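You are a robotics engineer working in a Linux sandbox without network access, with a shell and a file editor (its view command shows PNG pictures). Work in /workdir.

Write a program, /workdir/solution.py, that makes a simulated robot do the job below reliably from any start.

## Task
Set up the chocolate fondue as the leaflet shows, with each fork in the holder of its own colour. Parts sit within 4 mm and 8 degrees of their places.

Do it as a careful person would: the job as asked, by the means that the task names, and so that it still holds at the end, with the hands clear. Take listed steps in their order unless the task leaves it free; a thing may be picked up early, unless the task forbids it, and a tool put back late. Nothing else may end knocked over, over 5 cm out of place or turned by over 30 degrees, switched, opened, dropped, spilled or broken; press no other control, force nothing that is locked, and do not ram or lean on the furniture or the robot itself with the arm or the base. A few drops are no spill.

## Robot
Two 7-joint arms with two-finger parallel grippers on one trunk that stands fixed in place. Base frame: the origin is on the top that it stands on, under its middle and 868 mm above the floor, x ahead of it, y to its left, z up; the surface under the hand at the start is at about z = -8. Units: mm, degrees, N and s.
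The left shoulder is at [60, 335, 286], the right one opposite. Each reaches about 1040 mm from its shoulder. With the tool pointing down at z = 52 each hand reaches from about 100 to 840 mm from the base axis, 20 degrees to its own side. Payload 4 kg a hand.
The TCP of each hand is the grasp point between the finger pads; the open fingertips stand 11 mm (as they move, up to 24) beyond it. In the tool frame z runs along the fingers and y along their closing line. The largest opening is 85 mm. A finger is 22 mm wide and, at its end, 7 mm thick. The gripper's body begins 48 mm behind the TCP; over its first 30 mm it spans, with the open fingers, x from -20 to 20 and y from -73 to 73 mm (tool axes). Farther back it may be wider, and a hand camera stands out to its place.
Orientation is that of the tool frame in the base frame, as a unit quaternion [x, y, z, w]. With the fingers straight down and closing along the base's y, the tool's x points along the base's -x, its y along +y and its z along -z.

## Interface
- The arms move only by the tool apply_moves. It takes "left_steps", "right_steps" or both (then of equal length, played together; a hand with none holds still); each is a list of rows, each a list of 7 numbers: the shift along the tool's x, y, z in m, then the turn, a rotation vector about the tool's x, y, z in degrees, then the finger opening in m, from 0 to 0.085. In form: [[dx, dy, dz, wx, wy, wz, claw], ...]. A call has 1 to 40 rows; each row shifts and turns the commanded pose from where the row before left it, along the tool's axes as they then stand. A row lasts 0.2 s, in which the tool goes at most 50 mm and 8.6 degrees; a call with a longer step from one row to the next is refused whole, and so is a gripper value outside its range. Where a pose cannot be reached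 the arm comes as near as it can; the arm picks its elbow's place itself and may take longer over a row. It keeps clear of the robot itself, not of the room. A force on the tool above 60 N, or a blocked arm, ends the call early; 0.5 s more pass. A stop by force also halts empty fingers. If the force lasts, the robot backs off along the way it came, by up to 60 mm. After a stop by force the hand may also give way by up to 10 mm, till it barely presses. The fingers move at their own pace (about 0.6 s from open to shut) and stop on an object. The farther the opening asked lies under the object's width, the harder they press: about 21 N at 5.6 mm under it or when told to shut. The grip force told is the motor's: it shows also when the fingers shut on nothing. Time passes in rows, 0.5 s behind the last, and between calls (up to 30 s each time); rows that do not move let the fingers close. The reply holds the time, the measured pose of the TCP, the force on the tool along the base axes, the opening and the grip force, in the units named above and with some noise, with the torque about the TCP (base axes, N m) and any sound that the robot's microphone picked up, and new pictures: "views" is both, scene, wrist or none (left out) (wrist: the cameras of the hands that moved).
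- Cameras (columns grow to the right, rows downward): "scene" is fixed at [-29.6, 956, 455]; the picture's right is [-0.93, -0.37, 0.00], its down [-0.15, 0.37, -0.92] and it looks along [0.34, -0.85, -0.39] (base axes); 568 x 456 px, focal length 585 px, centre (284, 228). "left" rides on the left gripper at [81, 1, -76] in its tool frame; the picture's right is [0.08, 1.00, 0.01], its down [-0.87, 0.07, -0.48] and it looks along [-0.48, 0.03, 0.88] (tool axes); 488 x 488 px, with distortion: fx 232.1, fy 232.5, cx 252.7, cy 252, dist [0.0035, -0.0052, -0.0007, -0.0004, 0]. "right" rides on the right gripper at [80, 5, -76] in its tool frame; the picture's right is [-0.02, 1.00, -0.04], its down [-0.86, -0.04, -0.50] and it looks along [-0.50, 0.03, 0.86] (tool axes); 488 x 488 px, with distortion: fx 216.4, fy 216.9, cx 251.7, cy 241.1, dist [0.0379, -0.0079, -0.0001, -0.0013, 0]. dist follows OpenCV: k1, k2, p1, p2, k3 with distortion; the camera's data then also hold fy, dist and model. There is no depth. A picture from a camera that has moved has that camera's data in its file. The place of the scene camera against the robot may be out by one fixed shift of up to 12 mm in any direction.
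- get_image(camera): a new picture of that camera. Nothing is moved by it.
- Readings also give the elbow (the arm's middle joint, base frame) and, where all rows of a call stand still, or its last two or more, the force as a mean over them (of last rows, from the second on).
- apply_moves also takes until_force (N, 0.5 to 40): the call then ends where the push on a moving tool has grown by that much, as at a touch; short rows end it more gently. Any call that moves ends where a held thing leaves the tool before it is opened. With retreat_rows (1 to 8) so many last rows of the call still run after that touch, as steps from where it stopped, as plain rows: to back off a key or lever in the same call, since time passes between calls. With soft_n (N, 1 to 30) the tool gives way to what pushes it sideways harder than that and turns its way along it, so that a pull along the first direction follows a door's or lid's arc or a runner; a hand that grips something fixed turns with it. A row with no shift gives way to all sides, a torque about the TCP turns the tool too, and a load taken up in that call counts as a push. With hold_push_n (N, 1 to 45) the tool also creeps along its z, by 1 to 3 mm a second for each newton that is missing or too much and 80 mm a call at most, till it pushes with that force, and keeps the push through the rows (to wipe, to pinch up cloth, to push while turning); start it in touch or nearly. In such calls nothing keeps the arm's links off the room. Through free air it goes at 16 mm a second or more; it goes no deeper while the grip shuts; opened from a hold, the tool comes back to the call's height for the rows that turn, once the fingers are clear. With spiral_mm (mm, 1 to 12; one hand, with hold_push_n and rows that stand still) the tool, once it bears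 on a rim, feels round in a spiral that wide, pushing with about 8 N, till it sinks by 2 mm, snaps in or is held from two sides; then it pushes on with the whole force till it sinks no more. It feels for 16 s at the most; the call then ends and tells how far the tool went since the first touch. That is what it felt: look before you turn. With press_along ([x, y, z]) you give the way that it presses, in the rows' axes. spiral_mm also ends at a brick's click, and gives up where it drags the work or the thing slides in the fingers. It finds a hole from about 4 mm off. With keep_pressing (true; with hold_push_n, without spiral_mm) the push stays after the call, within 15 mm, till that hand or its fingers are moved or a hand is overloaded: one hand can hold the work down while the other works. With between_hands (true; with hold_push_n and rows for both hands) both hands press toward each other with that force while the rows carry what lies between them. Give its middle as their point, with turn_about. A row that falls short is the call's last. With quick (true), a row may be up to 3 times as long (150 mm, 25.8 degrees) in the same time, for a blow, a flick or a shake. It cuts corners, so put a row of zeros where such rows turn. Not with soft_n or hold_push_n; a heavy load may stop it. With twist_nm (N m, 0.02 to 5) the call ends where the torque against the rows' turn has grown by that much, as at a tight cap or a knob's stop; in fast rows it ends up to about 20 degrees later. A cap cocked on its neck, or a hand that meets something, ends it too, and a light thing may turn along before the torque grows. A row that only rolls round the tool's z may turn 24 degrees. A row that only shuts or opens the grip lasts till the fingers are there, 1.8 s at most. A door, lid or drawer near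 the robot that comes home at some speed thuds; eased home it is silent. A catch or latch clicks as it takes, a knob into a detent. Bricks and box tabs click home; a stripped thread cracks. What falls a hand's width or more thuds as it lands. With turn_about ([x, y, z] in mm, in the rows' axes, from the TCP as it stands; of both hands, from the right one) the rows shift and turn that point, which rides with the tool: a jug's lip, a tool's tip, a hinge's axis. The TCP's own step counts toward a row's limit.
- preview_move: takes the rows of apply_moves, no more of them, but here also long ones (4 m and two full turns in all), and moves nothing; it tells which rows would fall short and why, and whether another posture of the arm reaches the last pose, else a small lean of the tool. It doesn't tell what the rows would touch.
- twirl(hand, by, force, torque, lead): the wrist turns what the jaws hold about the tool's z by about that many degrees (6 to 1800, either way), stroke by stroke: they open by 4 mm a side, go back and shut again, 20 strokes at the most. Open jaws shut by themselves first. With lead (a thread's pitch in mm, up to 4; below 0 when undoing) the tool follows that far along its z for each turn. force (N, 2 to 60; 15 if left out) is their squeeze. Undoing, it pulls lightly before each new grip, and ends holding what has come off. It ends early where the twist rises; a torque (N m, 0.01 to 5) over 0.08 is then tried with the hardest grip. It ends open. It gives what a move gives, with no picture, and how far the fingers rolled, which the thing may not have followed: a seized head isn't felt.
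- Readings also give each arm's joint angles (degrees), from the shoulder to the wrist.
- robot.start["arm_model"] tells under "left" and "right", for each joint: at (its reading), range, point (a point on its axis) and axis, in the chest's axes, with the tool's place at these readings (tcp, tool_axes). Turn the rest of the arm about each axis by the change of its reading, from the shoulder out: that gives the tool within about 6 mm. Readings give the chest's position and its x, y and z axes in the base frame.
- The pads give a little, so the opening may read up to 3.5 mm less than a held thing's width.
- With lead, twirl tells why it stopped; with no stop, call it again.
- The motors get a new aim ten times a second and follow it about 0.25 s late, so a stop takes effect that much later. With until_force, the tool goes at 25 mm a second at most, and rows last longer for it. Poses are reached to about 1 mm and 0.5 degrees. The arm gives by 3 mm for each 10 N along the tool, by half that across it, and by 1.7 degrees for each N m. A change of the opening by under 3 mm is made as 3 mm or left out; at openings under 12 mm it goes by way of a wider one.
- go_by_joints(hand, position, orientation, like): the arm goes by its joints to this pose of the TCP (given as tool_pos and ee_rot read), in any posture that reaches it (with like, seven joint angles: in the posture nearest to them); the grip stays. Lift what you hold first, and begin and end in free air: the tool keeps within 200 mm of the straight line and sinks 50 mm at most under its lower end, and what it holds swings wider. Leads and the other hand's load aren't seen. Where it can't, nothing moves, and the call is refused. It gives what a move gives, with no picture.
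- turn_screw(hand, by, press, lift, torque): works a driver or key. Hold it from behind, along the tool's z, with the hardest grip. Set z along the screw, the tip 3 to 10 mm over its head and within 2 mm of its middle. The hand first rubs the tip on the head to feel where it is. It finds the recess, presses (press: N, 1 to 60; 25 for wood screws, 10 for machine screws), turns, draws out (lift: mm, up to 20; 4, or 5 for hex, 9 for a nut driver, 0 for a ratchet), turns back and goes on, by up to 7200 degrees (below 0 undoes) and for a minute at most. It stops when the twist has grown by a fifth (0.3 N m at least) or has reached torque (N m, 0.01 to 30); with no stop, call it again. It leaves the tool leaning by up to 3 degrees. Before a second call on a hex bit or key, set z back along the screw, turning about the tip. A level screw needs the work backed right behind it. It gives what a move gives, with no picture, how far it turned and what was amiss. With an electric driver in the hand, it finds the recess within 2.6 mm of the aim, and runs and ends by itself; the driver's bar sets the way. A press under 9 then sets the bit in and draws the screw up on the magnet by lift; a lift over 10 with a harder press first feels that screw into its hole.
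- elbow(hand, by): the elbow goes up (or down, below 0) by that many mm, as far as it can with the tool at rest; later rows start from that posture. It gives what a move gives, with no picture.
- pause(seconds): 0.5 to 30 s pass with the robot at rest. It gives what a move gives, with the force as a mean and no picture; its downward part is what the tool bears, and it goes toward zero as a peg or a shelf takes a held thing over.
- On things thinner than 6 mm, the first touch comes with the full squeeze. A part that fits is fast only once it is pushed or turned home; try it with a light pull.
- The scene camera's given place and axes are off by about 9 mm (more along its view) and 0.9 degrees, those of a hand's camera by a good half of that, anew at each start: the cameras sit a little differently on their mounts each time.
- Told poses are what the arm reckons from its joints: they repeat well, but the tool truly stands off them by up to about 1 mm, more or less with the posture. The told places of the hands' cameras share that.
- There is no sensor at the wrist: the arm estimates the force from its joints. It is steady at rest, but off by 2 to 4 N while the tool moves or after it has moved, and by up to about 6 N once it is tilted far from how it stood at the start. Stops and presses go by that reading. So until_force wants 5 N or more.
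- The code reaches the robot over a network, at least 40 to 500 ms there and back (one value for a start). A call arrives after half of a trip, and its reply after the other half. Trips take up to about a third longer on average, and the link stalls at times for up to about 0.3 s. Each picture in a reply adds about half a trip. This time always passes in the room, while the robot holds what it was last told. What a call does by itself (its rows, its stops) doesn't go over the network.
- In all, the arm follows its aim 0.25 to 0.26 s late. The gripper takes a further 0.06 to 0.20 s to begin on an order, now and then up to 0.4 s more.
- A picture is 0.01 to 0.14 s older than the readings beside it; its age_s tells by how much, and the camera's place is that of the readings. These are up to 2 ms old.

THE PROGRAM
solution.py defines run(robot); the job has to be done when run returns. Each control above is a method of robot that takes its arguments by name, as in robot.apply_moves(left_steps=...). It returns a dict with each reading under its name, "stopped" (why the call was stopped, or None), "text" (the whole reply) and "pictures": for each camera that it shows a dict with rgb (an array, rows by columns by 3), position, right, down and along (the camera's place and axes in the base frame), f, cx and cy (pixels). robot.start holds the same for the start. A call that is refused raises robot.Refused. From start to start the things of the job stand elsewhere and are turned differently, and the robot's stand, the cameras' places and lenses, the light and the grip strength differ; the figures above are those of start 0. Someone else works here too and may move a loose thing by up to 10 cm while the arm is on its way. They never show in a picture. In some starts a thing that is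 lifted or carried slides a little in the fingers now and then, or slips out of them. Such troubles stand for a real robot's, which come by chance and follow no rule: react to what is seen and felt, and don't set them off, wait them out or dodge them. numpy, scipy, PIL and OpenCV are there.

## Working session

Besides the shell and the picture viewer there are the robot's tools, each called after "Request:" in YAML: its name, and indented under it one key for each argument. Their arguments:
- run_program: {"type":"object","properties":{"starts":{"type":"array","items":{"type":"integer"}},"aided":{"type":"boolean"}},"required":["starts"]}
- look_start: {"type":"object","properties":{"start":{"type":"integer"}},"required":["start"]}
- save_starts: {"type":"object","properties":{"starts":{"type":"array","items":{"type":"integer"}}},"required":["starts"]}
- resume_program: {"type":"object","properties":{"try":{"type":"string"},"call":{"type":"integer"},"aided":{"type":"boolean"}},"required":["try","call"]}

Start 0 reads:
t: 0.0
left_tool_pos: [428.5, 472.4, 347.4]
left_ee_rot: [-0.001, 1.0, 0.0, 0.001]
left_contact_force: [0.0, 0.0, 0.0]
left_moment: [0.0, 0.0, 0.0]
left_finger_gap: 85.2
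left_gripper_force: 0.1
left_joint angles: [4.7, 11.9, 33.0, 87.1, -6.6, 82.7, -151.5]
left_elbow: [151.0, 329.1, 696.8]
right_tool_pos: [373.8, 43.9, 295.8]
right_ee_rot: [0.0, 1.0, 0.0, 0.001]
right_contact_force: [0.0, 0.0, 0.0]
right_moment: [0.0, 0.0, 0.0]
right_finger_gap: 85.2
right_gripper_force: 0.0
right_joint angles: [51.3, 25.2, 2.3, 76.1, -1.0, 78.7, 130.9]
right_elbow: [176.0, -194.1, 666.9]
chest position: [0.0, 0.1, 285.8]
chest axes: [[1.0, 0.0001, 0.0], [-0.0001, 1.0, 0.0], [0.0, 0.0, 1.0]]
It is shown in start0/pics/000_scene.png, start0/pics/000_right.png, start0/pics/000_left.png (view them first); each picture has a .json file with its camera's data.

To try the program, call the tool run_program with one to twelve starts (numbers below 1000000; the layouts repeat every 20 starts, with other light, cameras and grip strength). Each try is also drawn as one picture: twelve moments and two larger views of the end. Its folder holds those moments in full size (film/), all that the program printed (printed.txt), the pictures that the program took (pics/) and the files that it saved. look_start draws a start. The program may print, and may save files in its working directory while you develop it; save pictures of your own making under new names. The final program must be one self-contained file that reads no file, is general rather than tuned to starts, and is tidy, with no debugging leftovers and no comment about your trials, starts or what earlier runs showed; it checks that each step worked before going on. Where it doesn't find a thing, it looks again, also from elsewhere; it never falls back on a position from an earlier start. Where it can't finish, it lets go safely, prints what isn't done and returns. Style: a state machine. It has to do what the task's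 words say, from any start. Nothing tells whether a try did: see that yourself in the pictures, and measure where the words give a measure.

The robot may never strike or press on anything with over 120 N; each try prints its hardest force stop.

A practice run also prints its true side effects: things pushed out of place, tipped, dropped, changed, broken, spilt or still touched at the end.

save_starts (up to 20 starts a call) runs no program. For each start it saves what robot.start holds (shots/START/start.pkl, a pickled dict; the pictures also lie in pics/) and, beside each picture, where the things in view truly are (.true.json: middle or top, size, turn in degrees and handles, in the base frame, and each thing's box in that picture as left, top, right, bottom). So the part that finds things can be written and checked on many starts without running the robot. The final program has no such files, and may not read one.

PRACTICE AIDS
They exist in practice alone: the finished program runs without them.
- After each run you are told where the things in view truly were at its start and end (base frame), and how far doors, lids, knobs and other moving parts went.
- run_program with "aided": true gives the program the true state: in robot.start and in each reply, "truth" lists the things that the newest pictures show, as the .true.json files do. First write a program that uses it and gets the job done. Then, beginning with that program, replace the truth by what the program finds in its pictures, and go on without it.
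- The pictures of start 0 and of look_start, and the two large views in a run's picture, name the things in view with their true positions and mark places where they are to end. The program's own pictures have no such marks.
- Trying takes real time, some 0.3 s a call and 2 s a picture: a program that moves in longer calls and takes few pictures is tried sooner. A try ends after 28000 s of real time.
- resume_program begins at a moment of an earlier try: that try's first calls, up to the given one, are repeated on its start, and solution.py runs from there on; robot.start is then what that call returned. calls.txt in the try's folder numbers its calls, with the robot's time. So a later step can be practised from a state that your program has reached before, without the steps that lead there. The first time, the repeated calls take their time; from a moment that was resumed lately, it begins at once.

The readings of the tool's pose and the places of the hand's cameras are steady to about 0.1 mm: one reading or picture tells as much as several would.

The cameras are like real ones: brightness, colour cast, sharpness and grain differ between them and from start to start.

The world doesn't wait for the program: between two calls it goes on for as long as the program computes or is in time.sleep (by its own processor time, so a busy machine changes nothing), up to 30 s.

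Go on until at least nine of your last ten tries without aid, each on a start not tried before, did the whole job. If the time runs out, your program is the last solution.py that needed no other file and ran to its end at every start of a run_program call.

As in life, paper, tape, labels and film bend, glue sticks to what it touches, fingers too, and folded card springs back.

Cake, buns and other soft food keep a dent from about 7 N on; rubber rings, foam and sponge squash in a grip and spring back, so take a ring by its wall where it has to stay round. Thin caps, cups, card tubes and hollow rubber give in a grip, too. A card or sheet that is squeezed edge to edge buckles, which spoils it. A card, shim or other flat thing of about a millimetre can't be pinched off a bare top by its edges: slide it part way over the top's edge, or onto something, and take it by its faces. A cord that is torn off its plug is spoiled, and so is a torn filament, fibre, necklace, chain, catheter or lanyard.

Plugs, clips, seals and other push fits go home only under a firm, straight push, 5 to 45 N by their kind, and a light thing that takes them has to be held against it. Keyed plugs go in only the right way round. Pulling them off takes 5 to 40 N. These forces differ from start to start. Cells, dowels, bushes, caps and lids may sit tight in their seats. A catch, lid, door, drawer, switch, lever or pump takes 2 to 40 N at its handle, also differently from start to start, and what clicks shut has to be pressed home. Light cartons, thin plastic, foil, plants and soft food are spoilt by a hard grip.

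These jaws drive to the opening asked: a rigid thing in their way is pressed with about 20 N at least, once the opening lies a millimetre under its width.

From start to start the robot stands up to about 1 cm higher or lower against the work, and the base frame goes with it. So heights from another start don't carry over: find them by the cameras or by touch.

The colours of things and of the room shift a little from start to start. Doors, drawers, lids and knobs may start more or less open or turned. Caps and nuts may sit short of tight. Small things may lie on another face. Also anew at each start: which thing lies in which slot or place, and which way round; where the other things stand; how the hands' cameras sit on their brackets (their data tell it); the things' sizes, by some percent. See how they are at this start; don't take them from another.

```bash
cd /workdir; ls -laR . | head -50; cat start0/pics/*.json
```

```text
.:
total 16
drwxr-xr-x  4 agent agent 4096 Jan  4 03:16 .
drwxr-xr-x 22 root  root  4096 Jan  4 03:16 ..
drwxr-xr-x  2 agent agent 4096 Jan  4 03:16 pics
drwxr-xr-x  3 agent agent 4096 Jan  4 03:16 start0

./pics:
total 8
drwxr-xr-x 2 agent agent 4096 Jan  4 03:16 .
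drwxr-xr-x 4 agent agent 4096 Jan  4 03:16 ..

./start0:
total 12
drwxr-xr-x 3 agent agent 4096 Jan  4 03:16 .
drwxr-xr-x 4 agent agent 4096 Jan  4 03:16 ..
drwxr-xr-x 2 agent agent 4096 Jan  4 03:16 pics

./start0/pics:
total 1220
drwxr-xr-x 2 agent agent   4096 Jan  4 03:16 .
drwxr-xr-x 3 agent agent   4096 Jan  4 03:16 ..
-rw-r--r-- 1 agent agent    276 Jan  1  1970 000_left.json
-rw-r--r-- 1 agent agent 392478 Jan  1  1970 000_left.png
-rw-r--r-- 1 agent agent    271 Jan  1  1970 000_right.json
-rw-r--r-- 1 agent agent 361600 Jan  1  1970 000_right.png
-rw-r--r-- 1 agent agent    193 Jan  1  1970 000_scene.json
-rw-r--r-- 1 agent agent 467460 Jan  1  1970 000_scene.png
{"position": [348.7, 473.6, 423.4], "right": [-0.0787, 0.9969, -0.0083], "down": [0.8725, 0.0729, 0.4831], "along": [0.4822, 0.0308, -0.8756], "f": 232.1, "cx": 252.7, "cy": 252.0, "fy": 232.5, "dist": [0.0035, -0.0052, -0.0007, -0.0004, 0], "model": "radial", "age_s": 0.098}{"position": [293.4, 49.0, 371.8], "right": [0.019, 0.9989, 0.0435], "down": [0.8639, -0.0382, 0.5022], "along": [0.5033, 0.028, -0.8636], "f": 216.4, "cx": 251.7, "cy": 241.1, "fy": 216.9, "dist": [0.0379, -0.0079, -0.0001, -0.0013, 0], "model": "radial", "age_s": 0.09}{"position": [-29.6, 956.0, 455.0], "right": [-0.9273, -0.3742, 0.0], "down": [-0.1478, 0.3661, -0.9188], "along": [0.3438, -0.852, -0.3948], "f": 584.9, "cx": 284.0, "cy": 228.0, "age_s": 0.1}
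```

View /workdir/start0/pics/000_scene.png

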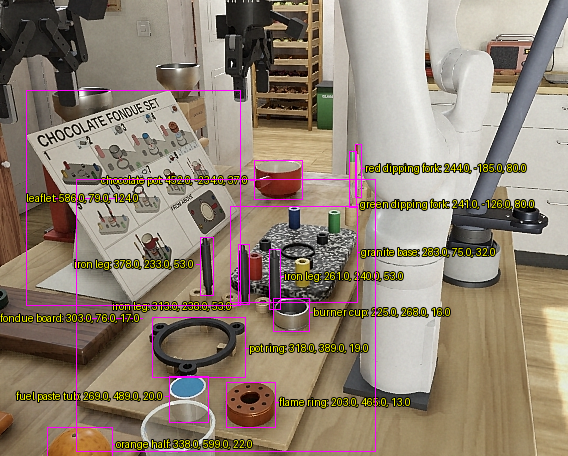

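View /workdir/start0/pics/000_right.png

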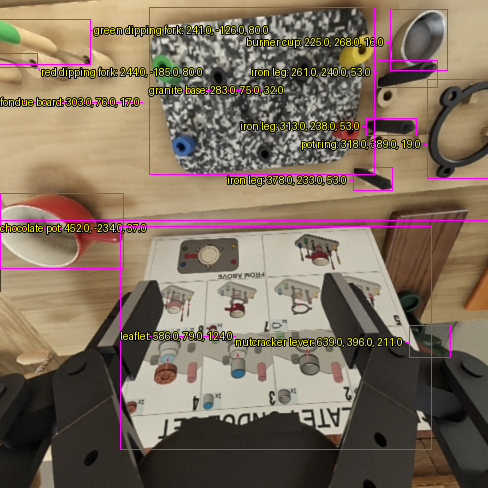

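View /workdir/start0/pics/000_left.png

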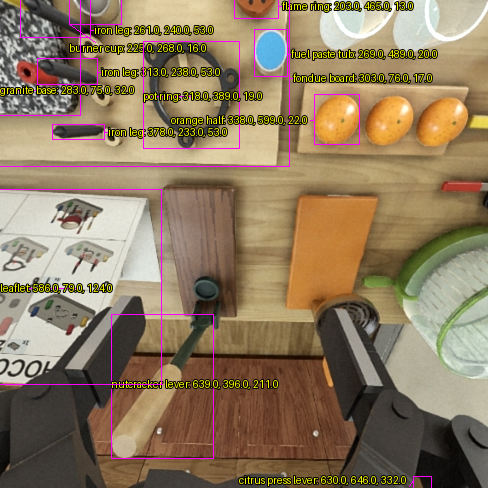

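Request:
save_starts:
  starts: [0,1,2,3,4,5,6,7,8,9,10,11,12,13,14,15,16,17,18,19]

```text
shots/0: start.pkl, pics/000_scene.true.json, pics/000_right.true.json, pics/000_left.true.json
shots/1: start.pkl, pics/000_scene.true.json, pics/000_right.true.json, pics/000_left.true.json
shots/2: start.pkl, pics/000_scene.true.json, pics/000_right.true.json, pics/000_left.true.json
shots/3: start.pkl, pics/000_scene.true.json, pics/000_right.true.json, pics/000_left.true.json
shots/4: start.pkl, pics/000_scene.true.json, pics/000_right.true.json, pics/000_left.true.json
shots/5: start.pkl, pics/000_scene.true.json, pics/000_right.true.json, pics/000_left.true.json
shots/6: start.pkl, pics/000_scene.true.json, pics/000_right.true.json, pics/000_left.true.json
shots/7: start.pkl, pics/000_scene.true.json, pics/000_right.true.json, pics/000_left.true.json
shots/8: start.pkl, pics/000_scene.true.json, pics/000_right.true.json, pics/000_left.true.json
shots/9: start.pkl, pics/000_scene.true.json, pics/000_right.true.json, pics/000_left.true.json
shots/10: start.pkl, pics/000_scene.true.json, pics/000_right.true.json, pics/000_left.true.json
shots/11: start.pkl, pics/000_scene.true.json, pics/000_right.true.json, pics/000_left.true.json
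shots/12: start.pkl, pics/000_scene.true.json, pics/000_right.true.json, pics/000_left.true.json
shots/13: start.pkl, pics/000_scene.true.json, pics/000_right.true.json, pics/000_left.true.json
shots/14: start.pkl, pics/000_scene.true.json, pics/000_right.true.json, pics/000_left.true.json
shots/15: start.pkl, pics/000_scene.true.json, pics/000_right.true.json, pics/000_left.true.json
shots/16: start.pkl, pics/000_scene.true.json, pics/000_right.true.json, pics/000_left.true.json
shots/17: start.pkl, pics/000_scene.true.json, pics/000_right.true.json, pics/000_left.true.json
shots/18: start.pkl, pics/000_scene.true.json, pics/000_right.true.json, pics/000_left.true.json
shots/19: start.pkl, pics/000_scene.true.json, pics/000_right.true.json, pics/000_left.true.json
```

```bash
cd /workdir; ls -R shots | head -40; nproc; free -g; python3 -c "import cv2, scipy, numpy, sys; print(cv2.__version__, scipy.__version__, numpy.__version__, sys.version)"; pip list 2>/dev/null
```

```text
shots:
0
1
10
11
12
13
14
15
16
17
18
19
2
3
4
5
6
7
8
9

shots/0:
pics
start.pkl

shots/0/pics:
000_left.json
000_left.png
000_left.true.json
000_right.json
000_right.png
000_right.true.json
000_scene.json
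000_scene.png
000_scene.true.json

shots/1:
pics
start.pkl
2
               total        used        free      shared  buff/cache   available
Mem:               3           0           3           0           0           3
Swap:              0           0           0
4.12.0 1.16.1 2.3.5 3.13.15 (main, Aug  5 2026, 12:25:43) [GCC 15.3.0]
```

```bash
cd /workdir; for c in scene right left; do python3 -c "
import json
d=json.load(open('shots/0/pics/000_$c.true.json'))
print('$c',type(d))
for t in (d if isinstance(d,list) else d.items()): print(t)
"; done; python3 -c "
import pickle
d=pickle.load(open('shots/0/start.pkl','rb'))
for k,v in d.items():
    if k=='pictures':
        for c,p in v.items(): print(c,{a:(b if a!='rgb' else b.shape) for a,b in p.items()})
    else: print(k,repr(v))
"
```

```text
scene <class 'dict'>
('time_s', 0.0)
('things', [{'name': 'burner cup', 'centre': [225.0, 268.0, 16.0], 'size': [51.0, 51.0, 26.0], 'yaw': 160.0, 'tilt': 0, 'foot_top_z': [4.0, 29.0], 'box': [273, 298, 309, 331]}, {'name': 'fuel paste tub', 'centre': [269.0, 489.0, 20.0], 'size': [42.0, 42.0, 34.0], 'yaw': 49.0, 'tilt': 0, 'foot_top_z': [4.0, 37.0], 'box': [169, 376, 208, 422]}, {'name': 'flame ring', 'centre': [203.0, 465.0, 13.0], 'size': [56.0, 56.0, 19.0], 'yaw': -59.0, 'tilt': 0, 'foot_top_z': [4.0, 22.0], 'box': [226, 382, 275, 427]}, {'name': 'iron leg', 'centre': [261.0, 240.0, 53.0], 'size': [15.0, 15.0, 99.0], 'yaw': -100.0, 'tilt': 0, 'foot_top_z': [4.0, 102.0], 'box': [269, 249, 280, 309]}, {'name': 'iron leg', 'centre': [313.0, 238.0, 53.0], 'size': [15.0, 15.0, 99.0], 'yaw': -110.0, 'tilt': 0, 'foot_top_z': [4.0, 102.0], 'box': [238, 244, 249, 304]}, {'name': 'iron leg', 'centre': [378.0, 233.0, 53.0], 'size': [15.0, 15.0, 99.0], 'yaw': -121.0, 'tilt': 0, 'foot_top_z':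 [4.0, 102.0], 'box': [200, 237, 213, 295]}, {'name': 'pot ring', 'centre': [318.0, 389.0, 19.0], 'size': [129.0, 127.0, 8.0], 'yaw': 20.0, 'tilt': 0, 'foot_top_z': [15.0, 23.0], 'box': [152, 317, 245, 377]}, {'name': 'chocolate pot', 'centre': [452.0, -234.0, 37.0], 'size': [163.0, 106.0, 67.0], 'yaw': 86.0, 'tilt': 0, 'foot_top_z': [4.0, 71.0], 'box': [254, 160, 302, 199]}, {'name': 'green dipping fork', 'centre': [241.0, -126.0, 80.0], 'size': [13.0, 13.0, 153.0], 'yaw': 170.0, 'tilt': 0, 'foot_top_z': [4.0, 157.0], 'box': [349, 151, 356, 207]}, {'name': 'red dipping fork', 'centre': [244.0, -185.0, 80.0], 'size': [13.0, 13.0, 153.0], 'yaw': -87.0, 'tilt': 0, 'foot_top_z': [4.0, 157.0], 'box': [355, 144, 361, 197]}, {'name': 'nutcracker lever', 'centre': [639.0, 396.0, 211.0], 'handles': [[593.0, 393.0, 298.0]], 'moves': 'turns', 'axis': [0.06, -1.0, 0.0], 'pivot': [721.0, 401.0, 59.0], 'now': -0.0, 'shut_open': [0.0, 62.0]}, {'name': 'citrus press lever', 'centre': [630.0, 646.0, 332.0], 'handles': [[581.0, 643.0, 442.0]], 'moves': 'turns', 'axis': [0.06, -1.0, 0.0], 'pivot': [704.0, 650.0, 178.0], 'now': -0.0, 'shut_open': [0.0, 65.0]}, {'name': 'granite base', 'centre': [283.0, 75.0, 32.0], 'size': [267.0, 168.0, 57.0], 'yaw': -87.0, 'tilt': 0, 'foot_top_z': [4.0, 61.0], 'box': [230, 206, 357, 302]}, {'name': 'leaflet', 'centre': [586.0, 79.0, 124.0], 'size': [420.0, 193.0, 265.0], 'yaw': -89.0, 'tilt': 0, 'foot_top_z': [-8.0, 257.0], 'box': [26, 90, 240, 305]}, {'name': 'fondue board', 'centre': [303.0, 76.0, 17.0], 'size': [870.0, 267.0, 51.0], 'yaw': -87.0, 'tilt': 0, 'foot_top_z': [-8.0, 43.0], 'box': [76, 179, 375, 451]}, {'name': 'orange half', 'centre': [338.0, 599.0, 22.0], 'size': [65.0, 65.0, 34.0], 'yaw': 93.0, 'tilt': 0, 'foot_top_z': [5.0, 39.0], 'box':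 [47, 427, 112, 456]}])
right <class 'dict'>
('time_s', 0.0)
('things', [{'name': 'burner cup', 'centre': [225.0, 268.0, 16.0], 'size': [51.0, 51.0, 26.0], 'yaw': 160.0, 'tilt': 0, 'foot_top_z': [4.0, 29.0], 'box': [390, 9, 447, 70]}, {'name': 'fuel paste tub', 'centre': [269.0, 489.0, 20.0], 'size': [42.0, 42.0, 34.0], 'yaw': 49.0, 'tilt': 0, 'foot_top_z': [4.0, 37.0]}, {'name': 'flame ring', 'centre': [203.0, 465.0, 13.0], 'size': [56.0, 56.0, 19.0], 'yaw': -59.0, 'tilt': 0, 'foot_top_z': [4.0, 22.0]}, {'name': 'iron leg', 'centre': [261.0, 240.0, 53.0], 'size': [15.0, 15.0, 99.0], 'yaw': -100.0, 'tilt': 0, 'foot_top_z': [4.0, 102.0], 'box': [377, 60, 437, 87]}, {'name': 'iron leg', 'centre': [313.0, 238.0, 53.0], 'size': [15.0, 15.0, 99.0], 'yaw': -110.0, 'tilt': 0, 'foot_top_z': [4.0, 102.0], 'box': [366, 118, 416, 135]}, {'name': 'iron leg', 'centre': [378.0, 233.0, 53.0], 'size': [15.0, 15.0, 99.0], 'yaw': -121.0, 'tilt': 0, 'foot_top_z': [4.0, 102.0], 'box': [353, 167, 392, 190]}, {'name': 'pot ring', 'centre': [318.0, 389.0, 19.0], 'size': [129.0, 127.0, 8.0], 'yaw': 20.0, 'tilt': 0, 'foot_top_z': [15.0, 23.0], 'box': [427, 79, 503, 178]}, {'name': 'chocolate pot', 'centre': [452.0, -234.0, 37.0], 'size': [163.0, 106.0, 67.0], 'yaw': 86.0, 'tilt': 0, 'foot_top_z': [4.0, 71.0], 'box': [0, 193, 123, 268]}, {'name': 'green dipping fork', 'centre': [241.0, -126.0, 80.0], 'size': [13.0, 13.0, 153.0], 'yaw': 170.0, 'tilt': 0, 'foot_top_z': [4.0, 157.0], 'box': [-3, 19, 90, 64]}, {'name': 'red dipping fork', 'centre': [244.0, -185.0, 80.0], 'size': [13.0, 13.0, 153.0], 'yaw': -87.0, 'tilt': 0, 'foot_top_z': [4.0, 157.0], 'box': [-2, 53, 37, 67]}, {'name': 'nutcracker lever', 'centre': [639.0, 396.0, 211.0], 'handles': [[593.0, 393.0, 298.0]], 'moves': 'turns', 'axis': [0.06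, -1.0, 0.0], 'pivot': [721.0, 401.0, 59.0], 'now': -0.0, 'shut_open': [0.0, 62.0], 'box': [409, 325, 450, 357]}, {'name': 'citrus press lever', 'centre': [630.0, 646.0, 332.0], 'handles': [[581.0, 643.0, 442.0]], 'moves': 'turns', 'axis': [0.06, -1.0, 0.0], 'pivot': [704.0, 650.0, 178.0], 'now': -0.0, 'shut_open': [0.0, 65.0]}, {'name': 'granite base', 'centre': [283.0, 75.0, 32.0], 'size': [267.0, 168.0, 57.0], 'yaw': -87.0, 'tilt': 0, 'foot_top_z': [4.0, 61.0], 'box': [149, 7, 374, 174]}, {'name': 'leaflet', 'centre': [586.0, 79.0, 124.0], 'size': [420.0, 193.0, 265.0], 'yaw': -89.0, 'tilt': 0, 'foot_top_z': [-8.0, 257.0], 'box': [120, 226, 431, 449]}, {'name': 'fondue board', 'centre': [303.0, 76.0, 17.0], 'size': [870.0, 267.0, 51.0], 'yaw': -87.0, 'tilt': 0, 'foot_top_z': [-8.0, 43.0], 'box': [-3, -13, 503, 220]}, {'name': 'orange half', 'centre': [338.0, 599.0, 22.0], 'size': [65.0, 65.0, 34.0], 'yaw': 93.0, 'tilt': 0, 'foot_top_z': [5.0, 39.0]}])
left <class 'dict'>
('time_s', 0.0)
('things', [{'name': 'burner cup', 'centre': [225.0, 268.0, 16.0], 'size': [51.0, 51.0, 26.0], 'yaw': 160.0, 'tilt': 0, 'foot_top_z': [4.0, 29.0], 'box': [69, -7, 121, 24]}, {'name': 'fuel paste tub', 'centre': [269.0, 489.0, 20.0], 'size': [42.0, 42.0, 34.0], 'yaw': 49.0, 'tilt': 0, 'foot_top_z': [4.0, 37.0], 'box': [254, 29, 287, 76]}, {'name': 'flame ring', 'centre': [203.0, 465.0, 13.0], 'size': [56.0, 56.0, 19.0], 'yaw': -59.0, 'tilt': 0, 'foot_top_z': [4.0, 22.0], 'box': [234, -7, 278, 18]}, {'name': 'iron leg', 'centre': [261.0, 240.0, 53.0], 'size': [15.0, 15.0, 99.0], 'yaw': -100.0, 'tilt': 0, 'foot_top_z': [4.0, 102.0], 'box': [20, -6, 90, 37]}, {'name': 'iron leg', 'centre': [313.0, 238.0, 53.0], 'size': [15.0, 15.0, 99.0], 'yaw': -110.0, 'tilt': 0, 'foot_top_z': [4.0, 102.0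], 'box': [37, 58, 97, 84]}, {'name': 'iron leg', 'centre': [378.0, 233.0, 53.0], 'size': [15.0, 15.0, 99.0], 'yaw': -121.0, 'tilt': 0, 'foot_top_z': [4.0, 102.0], 'box': [52, 124, 104, 139]}, {'name': 'pot ring', 'centre': [318.0, 389.0, 19.0], 'size': [129.0, 127.0, 8.0], 'yaw': 20.0, 'tilt': 0, 'foot_top_z': [15.0, 23.0], 'box': [143, 41, 239, 148]}, {'name': 'chocolate pot', 'centre': [452.0, -234.0, 37.0], 'size': [163.0, 106.0, 67.0], 'yaw': 86.0, 'tilt': 0, 'foot_top_z': [4.0, 71.0]}, {'name': 'green dipping fork', 'centre': [241.0, -126.0, 80.0], 'size': [13.0, 13.0, 153.0], 'yaw': 170.0, 'tilt': 0, 'foot_top_z': [4.0, 157.0]}, {'name': 'red dipping fork', 'centre': [244.0, -185.0, 80.0], 'size': [13.0, 13.0, 153.0], 'yaw': -87.0, 'tilt': 0, 'foot_top_z': [4.0, 157.0]}, {'name': 'nutcracker lever', 'centre': [639.0, 396.0, 211.0], 'handles': [[593.0, 393.0, 298.0]], 'moves': 'turns', 'axis': [0.06, -1.0, 0.0], 'pivot': [721.0, 401.0, 59.0], 'now': -0.0, 'shut_open': [0.0, 62.0], 'box': [111, 314, 213, 458]}, {'name': 'citrus press lever', 'centre': [630.0, 646.0, 332.0], 'handles': [[581.0, 643.0, 442.0]], 'moves': 'turns', 'axis': [0.06, -1.0, 0.0], 'pivot': [704.0, 650.0, 178.0], 'now': -0.0, 'shut_open': [0.0, 65.0], 'box': [413, 476, 431, 509]}, {'name': 'granite base', 'centre': [283.0, 75.0, 32.0], 'size': [267.0, 168.0, 57.0], 'yaw': -87.0, 'tilt': 0, 'foot_top_z': [4.0, 61.0], 'box': [-5, -6, 80, 115]}, {'name': 'leaflet', 'centre': [586.0, 79.0, 124.0], 'size': [420.0, 193.0, 265.0], 'yaw': -89.0, 'tilt': 0, 'foot_top_z': [-8.0, 257.0], 'box': [-6, 189, 161, 384]}, {'name': 'fondue board', 'centre': [303.0, 76.0, 17.0], 'size': [870.0, 267.0, 51.0], 'yaw': -87.0, 'tilt': 0, 'foot_top_z': [-8.0, 43.0], 'box': [-6, -7, 289, 166]}, {'name': 'orange half', 'centre':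 [338.0, 599.0, 22.0], 'size': [65.0, 65.0, 34.0], 'yaw': 93.0, 'tilt': 0, 'foot_top_z': [5.0, 39.0], 'box': [314, 94, 359, 144]}])
stopped None
text 't: 0.0\nleft_tool_pos: [428.5, 472.4, 347.4]\nleft_ee_rot: [-0.001, 1.0, 0.0, 0.001]\nleft_contact_force: [0.0, 0.0, 0.0]\nleft_moment: [0.0, 0.0, 0.0]\nleft_finger_gap: 85.2\nleft_gripper_force: 0.1\nleft_joint angles: [4.7, 11.9, 33.0, 87.1, -6.6, 82.7, -151.5]\nleft_elbow: [151.0, 329.1, 696.8]\nright_tool_pos: [373.8, 43.9, 295.8]\nright_ee_rot: [0.0, 1.0, 0.0, 0.001]\nright_contact_force: [0.0, 0.0, 0.0]\nright_moment: [0.0, 0.0, 0.0]\nright_finger_gap: 85.2\nright_gripper_force: 0.0\nright_joint angles: [51.3, 25.2, 2.3, 76.1, -1.0, 78.7, 130.9]\nright_elbow: [176.0, -194.1, 666.9]\nchest position: [0.0, 0.1, 285.8]\nchest axes: [[1.0, 0.0001, 0.0], [-0.0001, 1.0, 0.0], [0.0, 0.0, 1.0]]'
t 0.0
left_tool_pos [428.5, 472.4, 347.4]
left_ee_rot [-0.001, 1.0, 0.0, 0.001]
left_contact_force [0.0, 0.0, 0.0]
left_moment [0.0, 0.0, 0.0]
left_finger_gap 85.2
left_gripper_force 0.1
left_joint angles [4.7, 11.9, 33.0, 87.1, -6.6, 82.7, -151.5]
left_elbow [151.0, 329.1, 696.8]
right_tool_pos [373.8, 43.9, 295.8]
right_ee_rot [0.0, 1.0, 0.0, 0.001]
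right_contact_force [0.0, 0.0, 0.0]
right_moment [0.0, 0.0, 0.0]
right_finger_gap 85.2
right_gripper_force 0.0
right_joint angles [51.3, 25.2, 2.3, 76.1, -1.0, 78.7, 130.9]
right_elbow [176.0, -194.1, 666.9]
chest position [0.0, 0.1, 285.8]
chest axes [[1.0, 0.0001, 0.0], [-0.0001, 1.0, 0.0], [0.0, 0.0, 1.0]]
scene {'position': array([-29.6, 956. , 455. ]), 'right': array([-0.9273, -0.3742,  0.    ]), 'down': array([-0.1478,  0.3661, -0.9188]), 'along': array([ 0.3438, -0.852 , -0.3948]), 'f': 584.9, 'cx': 284.0, 'cy': 228.0, 'age_s': 0.1, 'rgb': (456, 568, 3)}
right {'position': array([293.4,  49. , 371.8]), 'right': array([0.019 , 0.9989, 0.0435]), 'down': array([ 0.8639, -0.0382,  0.5022]), 'along': array([ 0.5033,  0.028 , -0.8636]), 'f': 216.4, 'cx': 251.7, 'cy': 241.1, 'fy': 216.9, 'dist': array([ 0.0379, -0.0079, -0.0001, -0.0013,  0.    ]), 'model': 'radial', 'age_s': 0.09, 'rgb': (488, 488, 3)}
left {'position': array([348.7, 473.6, 423.4]), 'right': array([-0.0787,  0.9969, -0.0083]), 'down': array([0.8725, 0.0729, 0.4831]), 'along': array([ 0.4822,  0.0308, -0.8756]), 'f': 232.1, 'cx': 252.7, 'cy': 252.0, 'fy': 232.5, 'dist': array([ 0.0035, -0.0052, -0.0007, -0.0004,  0.    ]), 'model': 'radial', 'age_s': 0.098, 'rgb': (488, 488, 3)}
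arm_model {'left': {'at': [4.67, 11.94, 33.0, 87.12, -6.55, 82.75, -151.47], 'range': [[-175.0, 175.0], [-126.0, 126.0], [-175.0, 175.0], [2.0, 145.0], [-175.0, 175.0], [-117.0, 117.0], [-175.0, 175.0]], 'point': [[60.0, 330.0, -128.3], [60.4, 335.4, 0.0], [104.3, 338.2, 205.9], [150.7, 329.0, 411.0], [335.3, 422.3, 384.4], [427.7, 472.4, 371.2], [428.1, 472.4, 203.8]], 'axis': [[0.0, 0.0, -1.0], [0.0814, 0.9967, 0.0], [0.2062, -0.0168, 0.9784], [-0.4628, 0.8793, 0.1127], [0.8714, 0.4746, -0.1241], [-0.4783, 0.8782, -0.0005], [0.0022, 0.0006, -1.0]], 'slides': [False, False, False, False, False, False, False], 'tcp': [428.4, 472.5, 61.7], 'tool_axes': [[-1.0, -0.0008, -0.0022], [-0.0008, 1.0, 0.0006], [0.0022, 0.0006, -1.0]]}, 'right': {'at': [51.3, 25.17, 2.31, 76.05, -0.98, 78.73, 130.94], 'range': [[-175.0, 175.0], [-126.0, 126.0], [-175.0, 175.0], [2.0, 145.0], [-175.0, 175.0], [-117.0, 117.0], [-175.0, 175.0]], 'point': [[60.0, -330.0, -128.3], [64.2, -333.4, 0.0], [125.1, -267.5, 190.4], [176.2, -193.5, 380.7], [305.5, -35.0, 340.1], [373.5, 43.5, 319.6], [373.6, 43.7, 152.1]], 'axis': [[0.0, 0.0, 1.0], [-0.7804, 0.6252, 0.0], [-0.2659, -0.3319, -0.9051], [-0.7569, 0.6533, -0.0172], [-0.6434, -0.7404, 0.1943], [-0.7549, 0.6559, -0.0004], [-0.0011, -0.0007, 1.0]], 'slides': [False, False, False, False, False, False, False], 'tcp': [373.8, 43.8, 10.1], 'tool_axes': [[-1.0, 0.0008, -0.0011], [0.0008, 1.0, 0.0007], [0.0011, 0.0007, -1.0]]}}
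```

```bash
cd /workdir; mkdir -p v; python3 -c "
import cv2,numpy as np
for k in range(0,20,4):
    ims=[cv2.resize(cv2.imread(f'shots/{i}/pics/000_scene.png'),None,fx=1.5,fy=1.5,interpolation=cv2.INTER_CUBIC) for i in range(k,k+4)]
    cv2.imwrite(f'v/scene{k}.png',np.vstack([np.hstack(ims[:2]),np.hstack(ims[2:])]))
"
```

```text
(no output)
```

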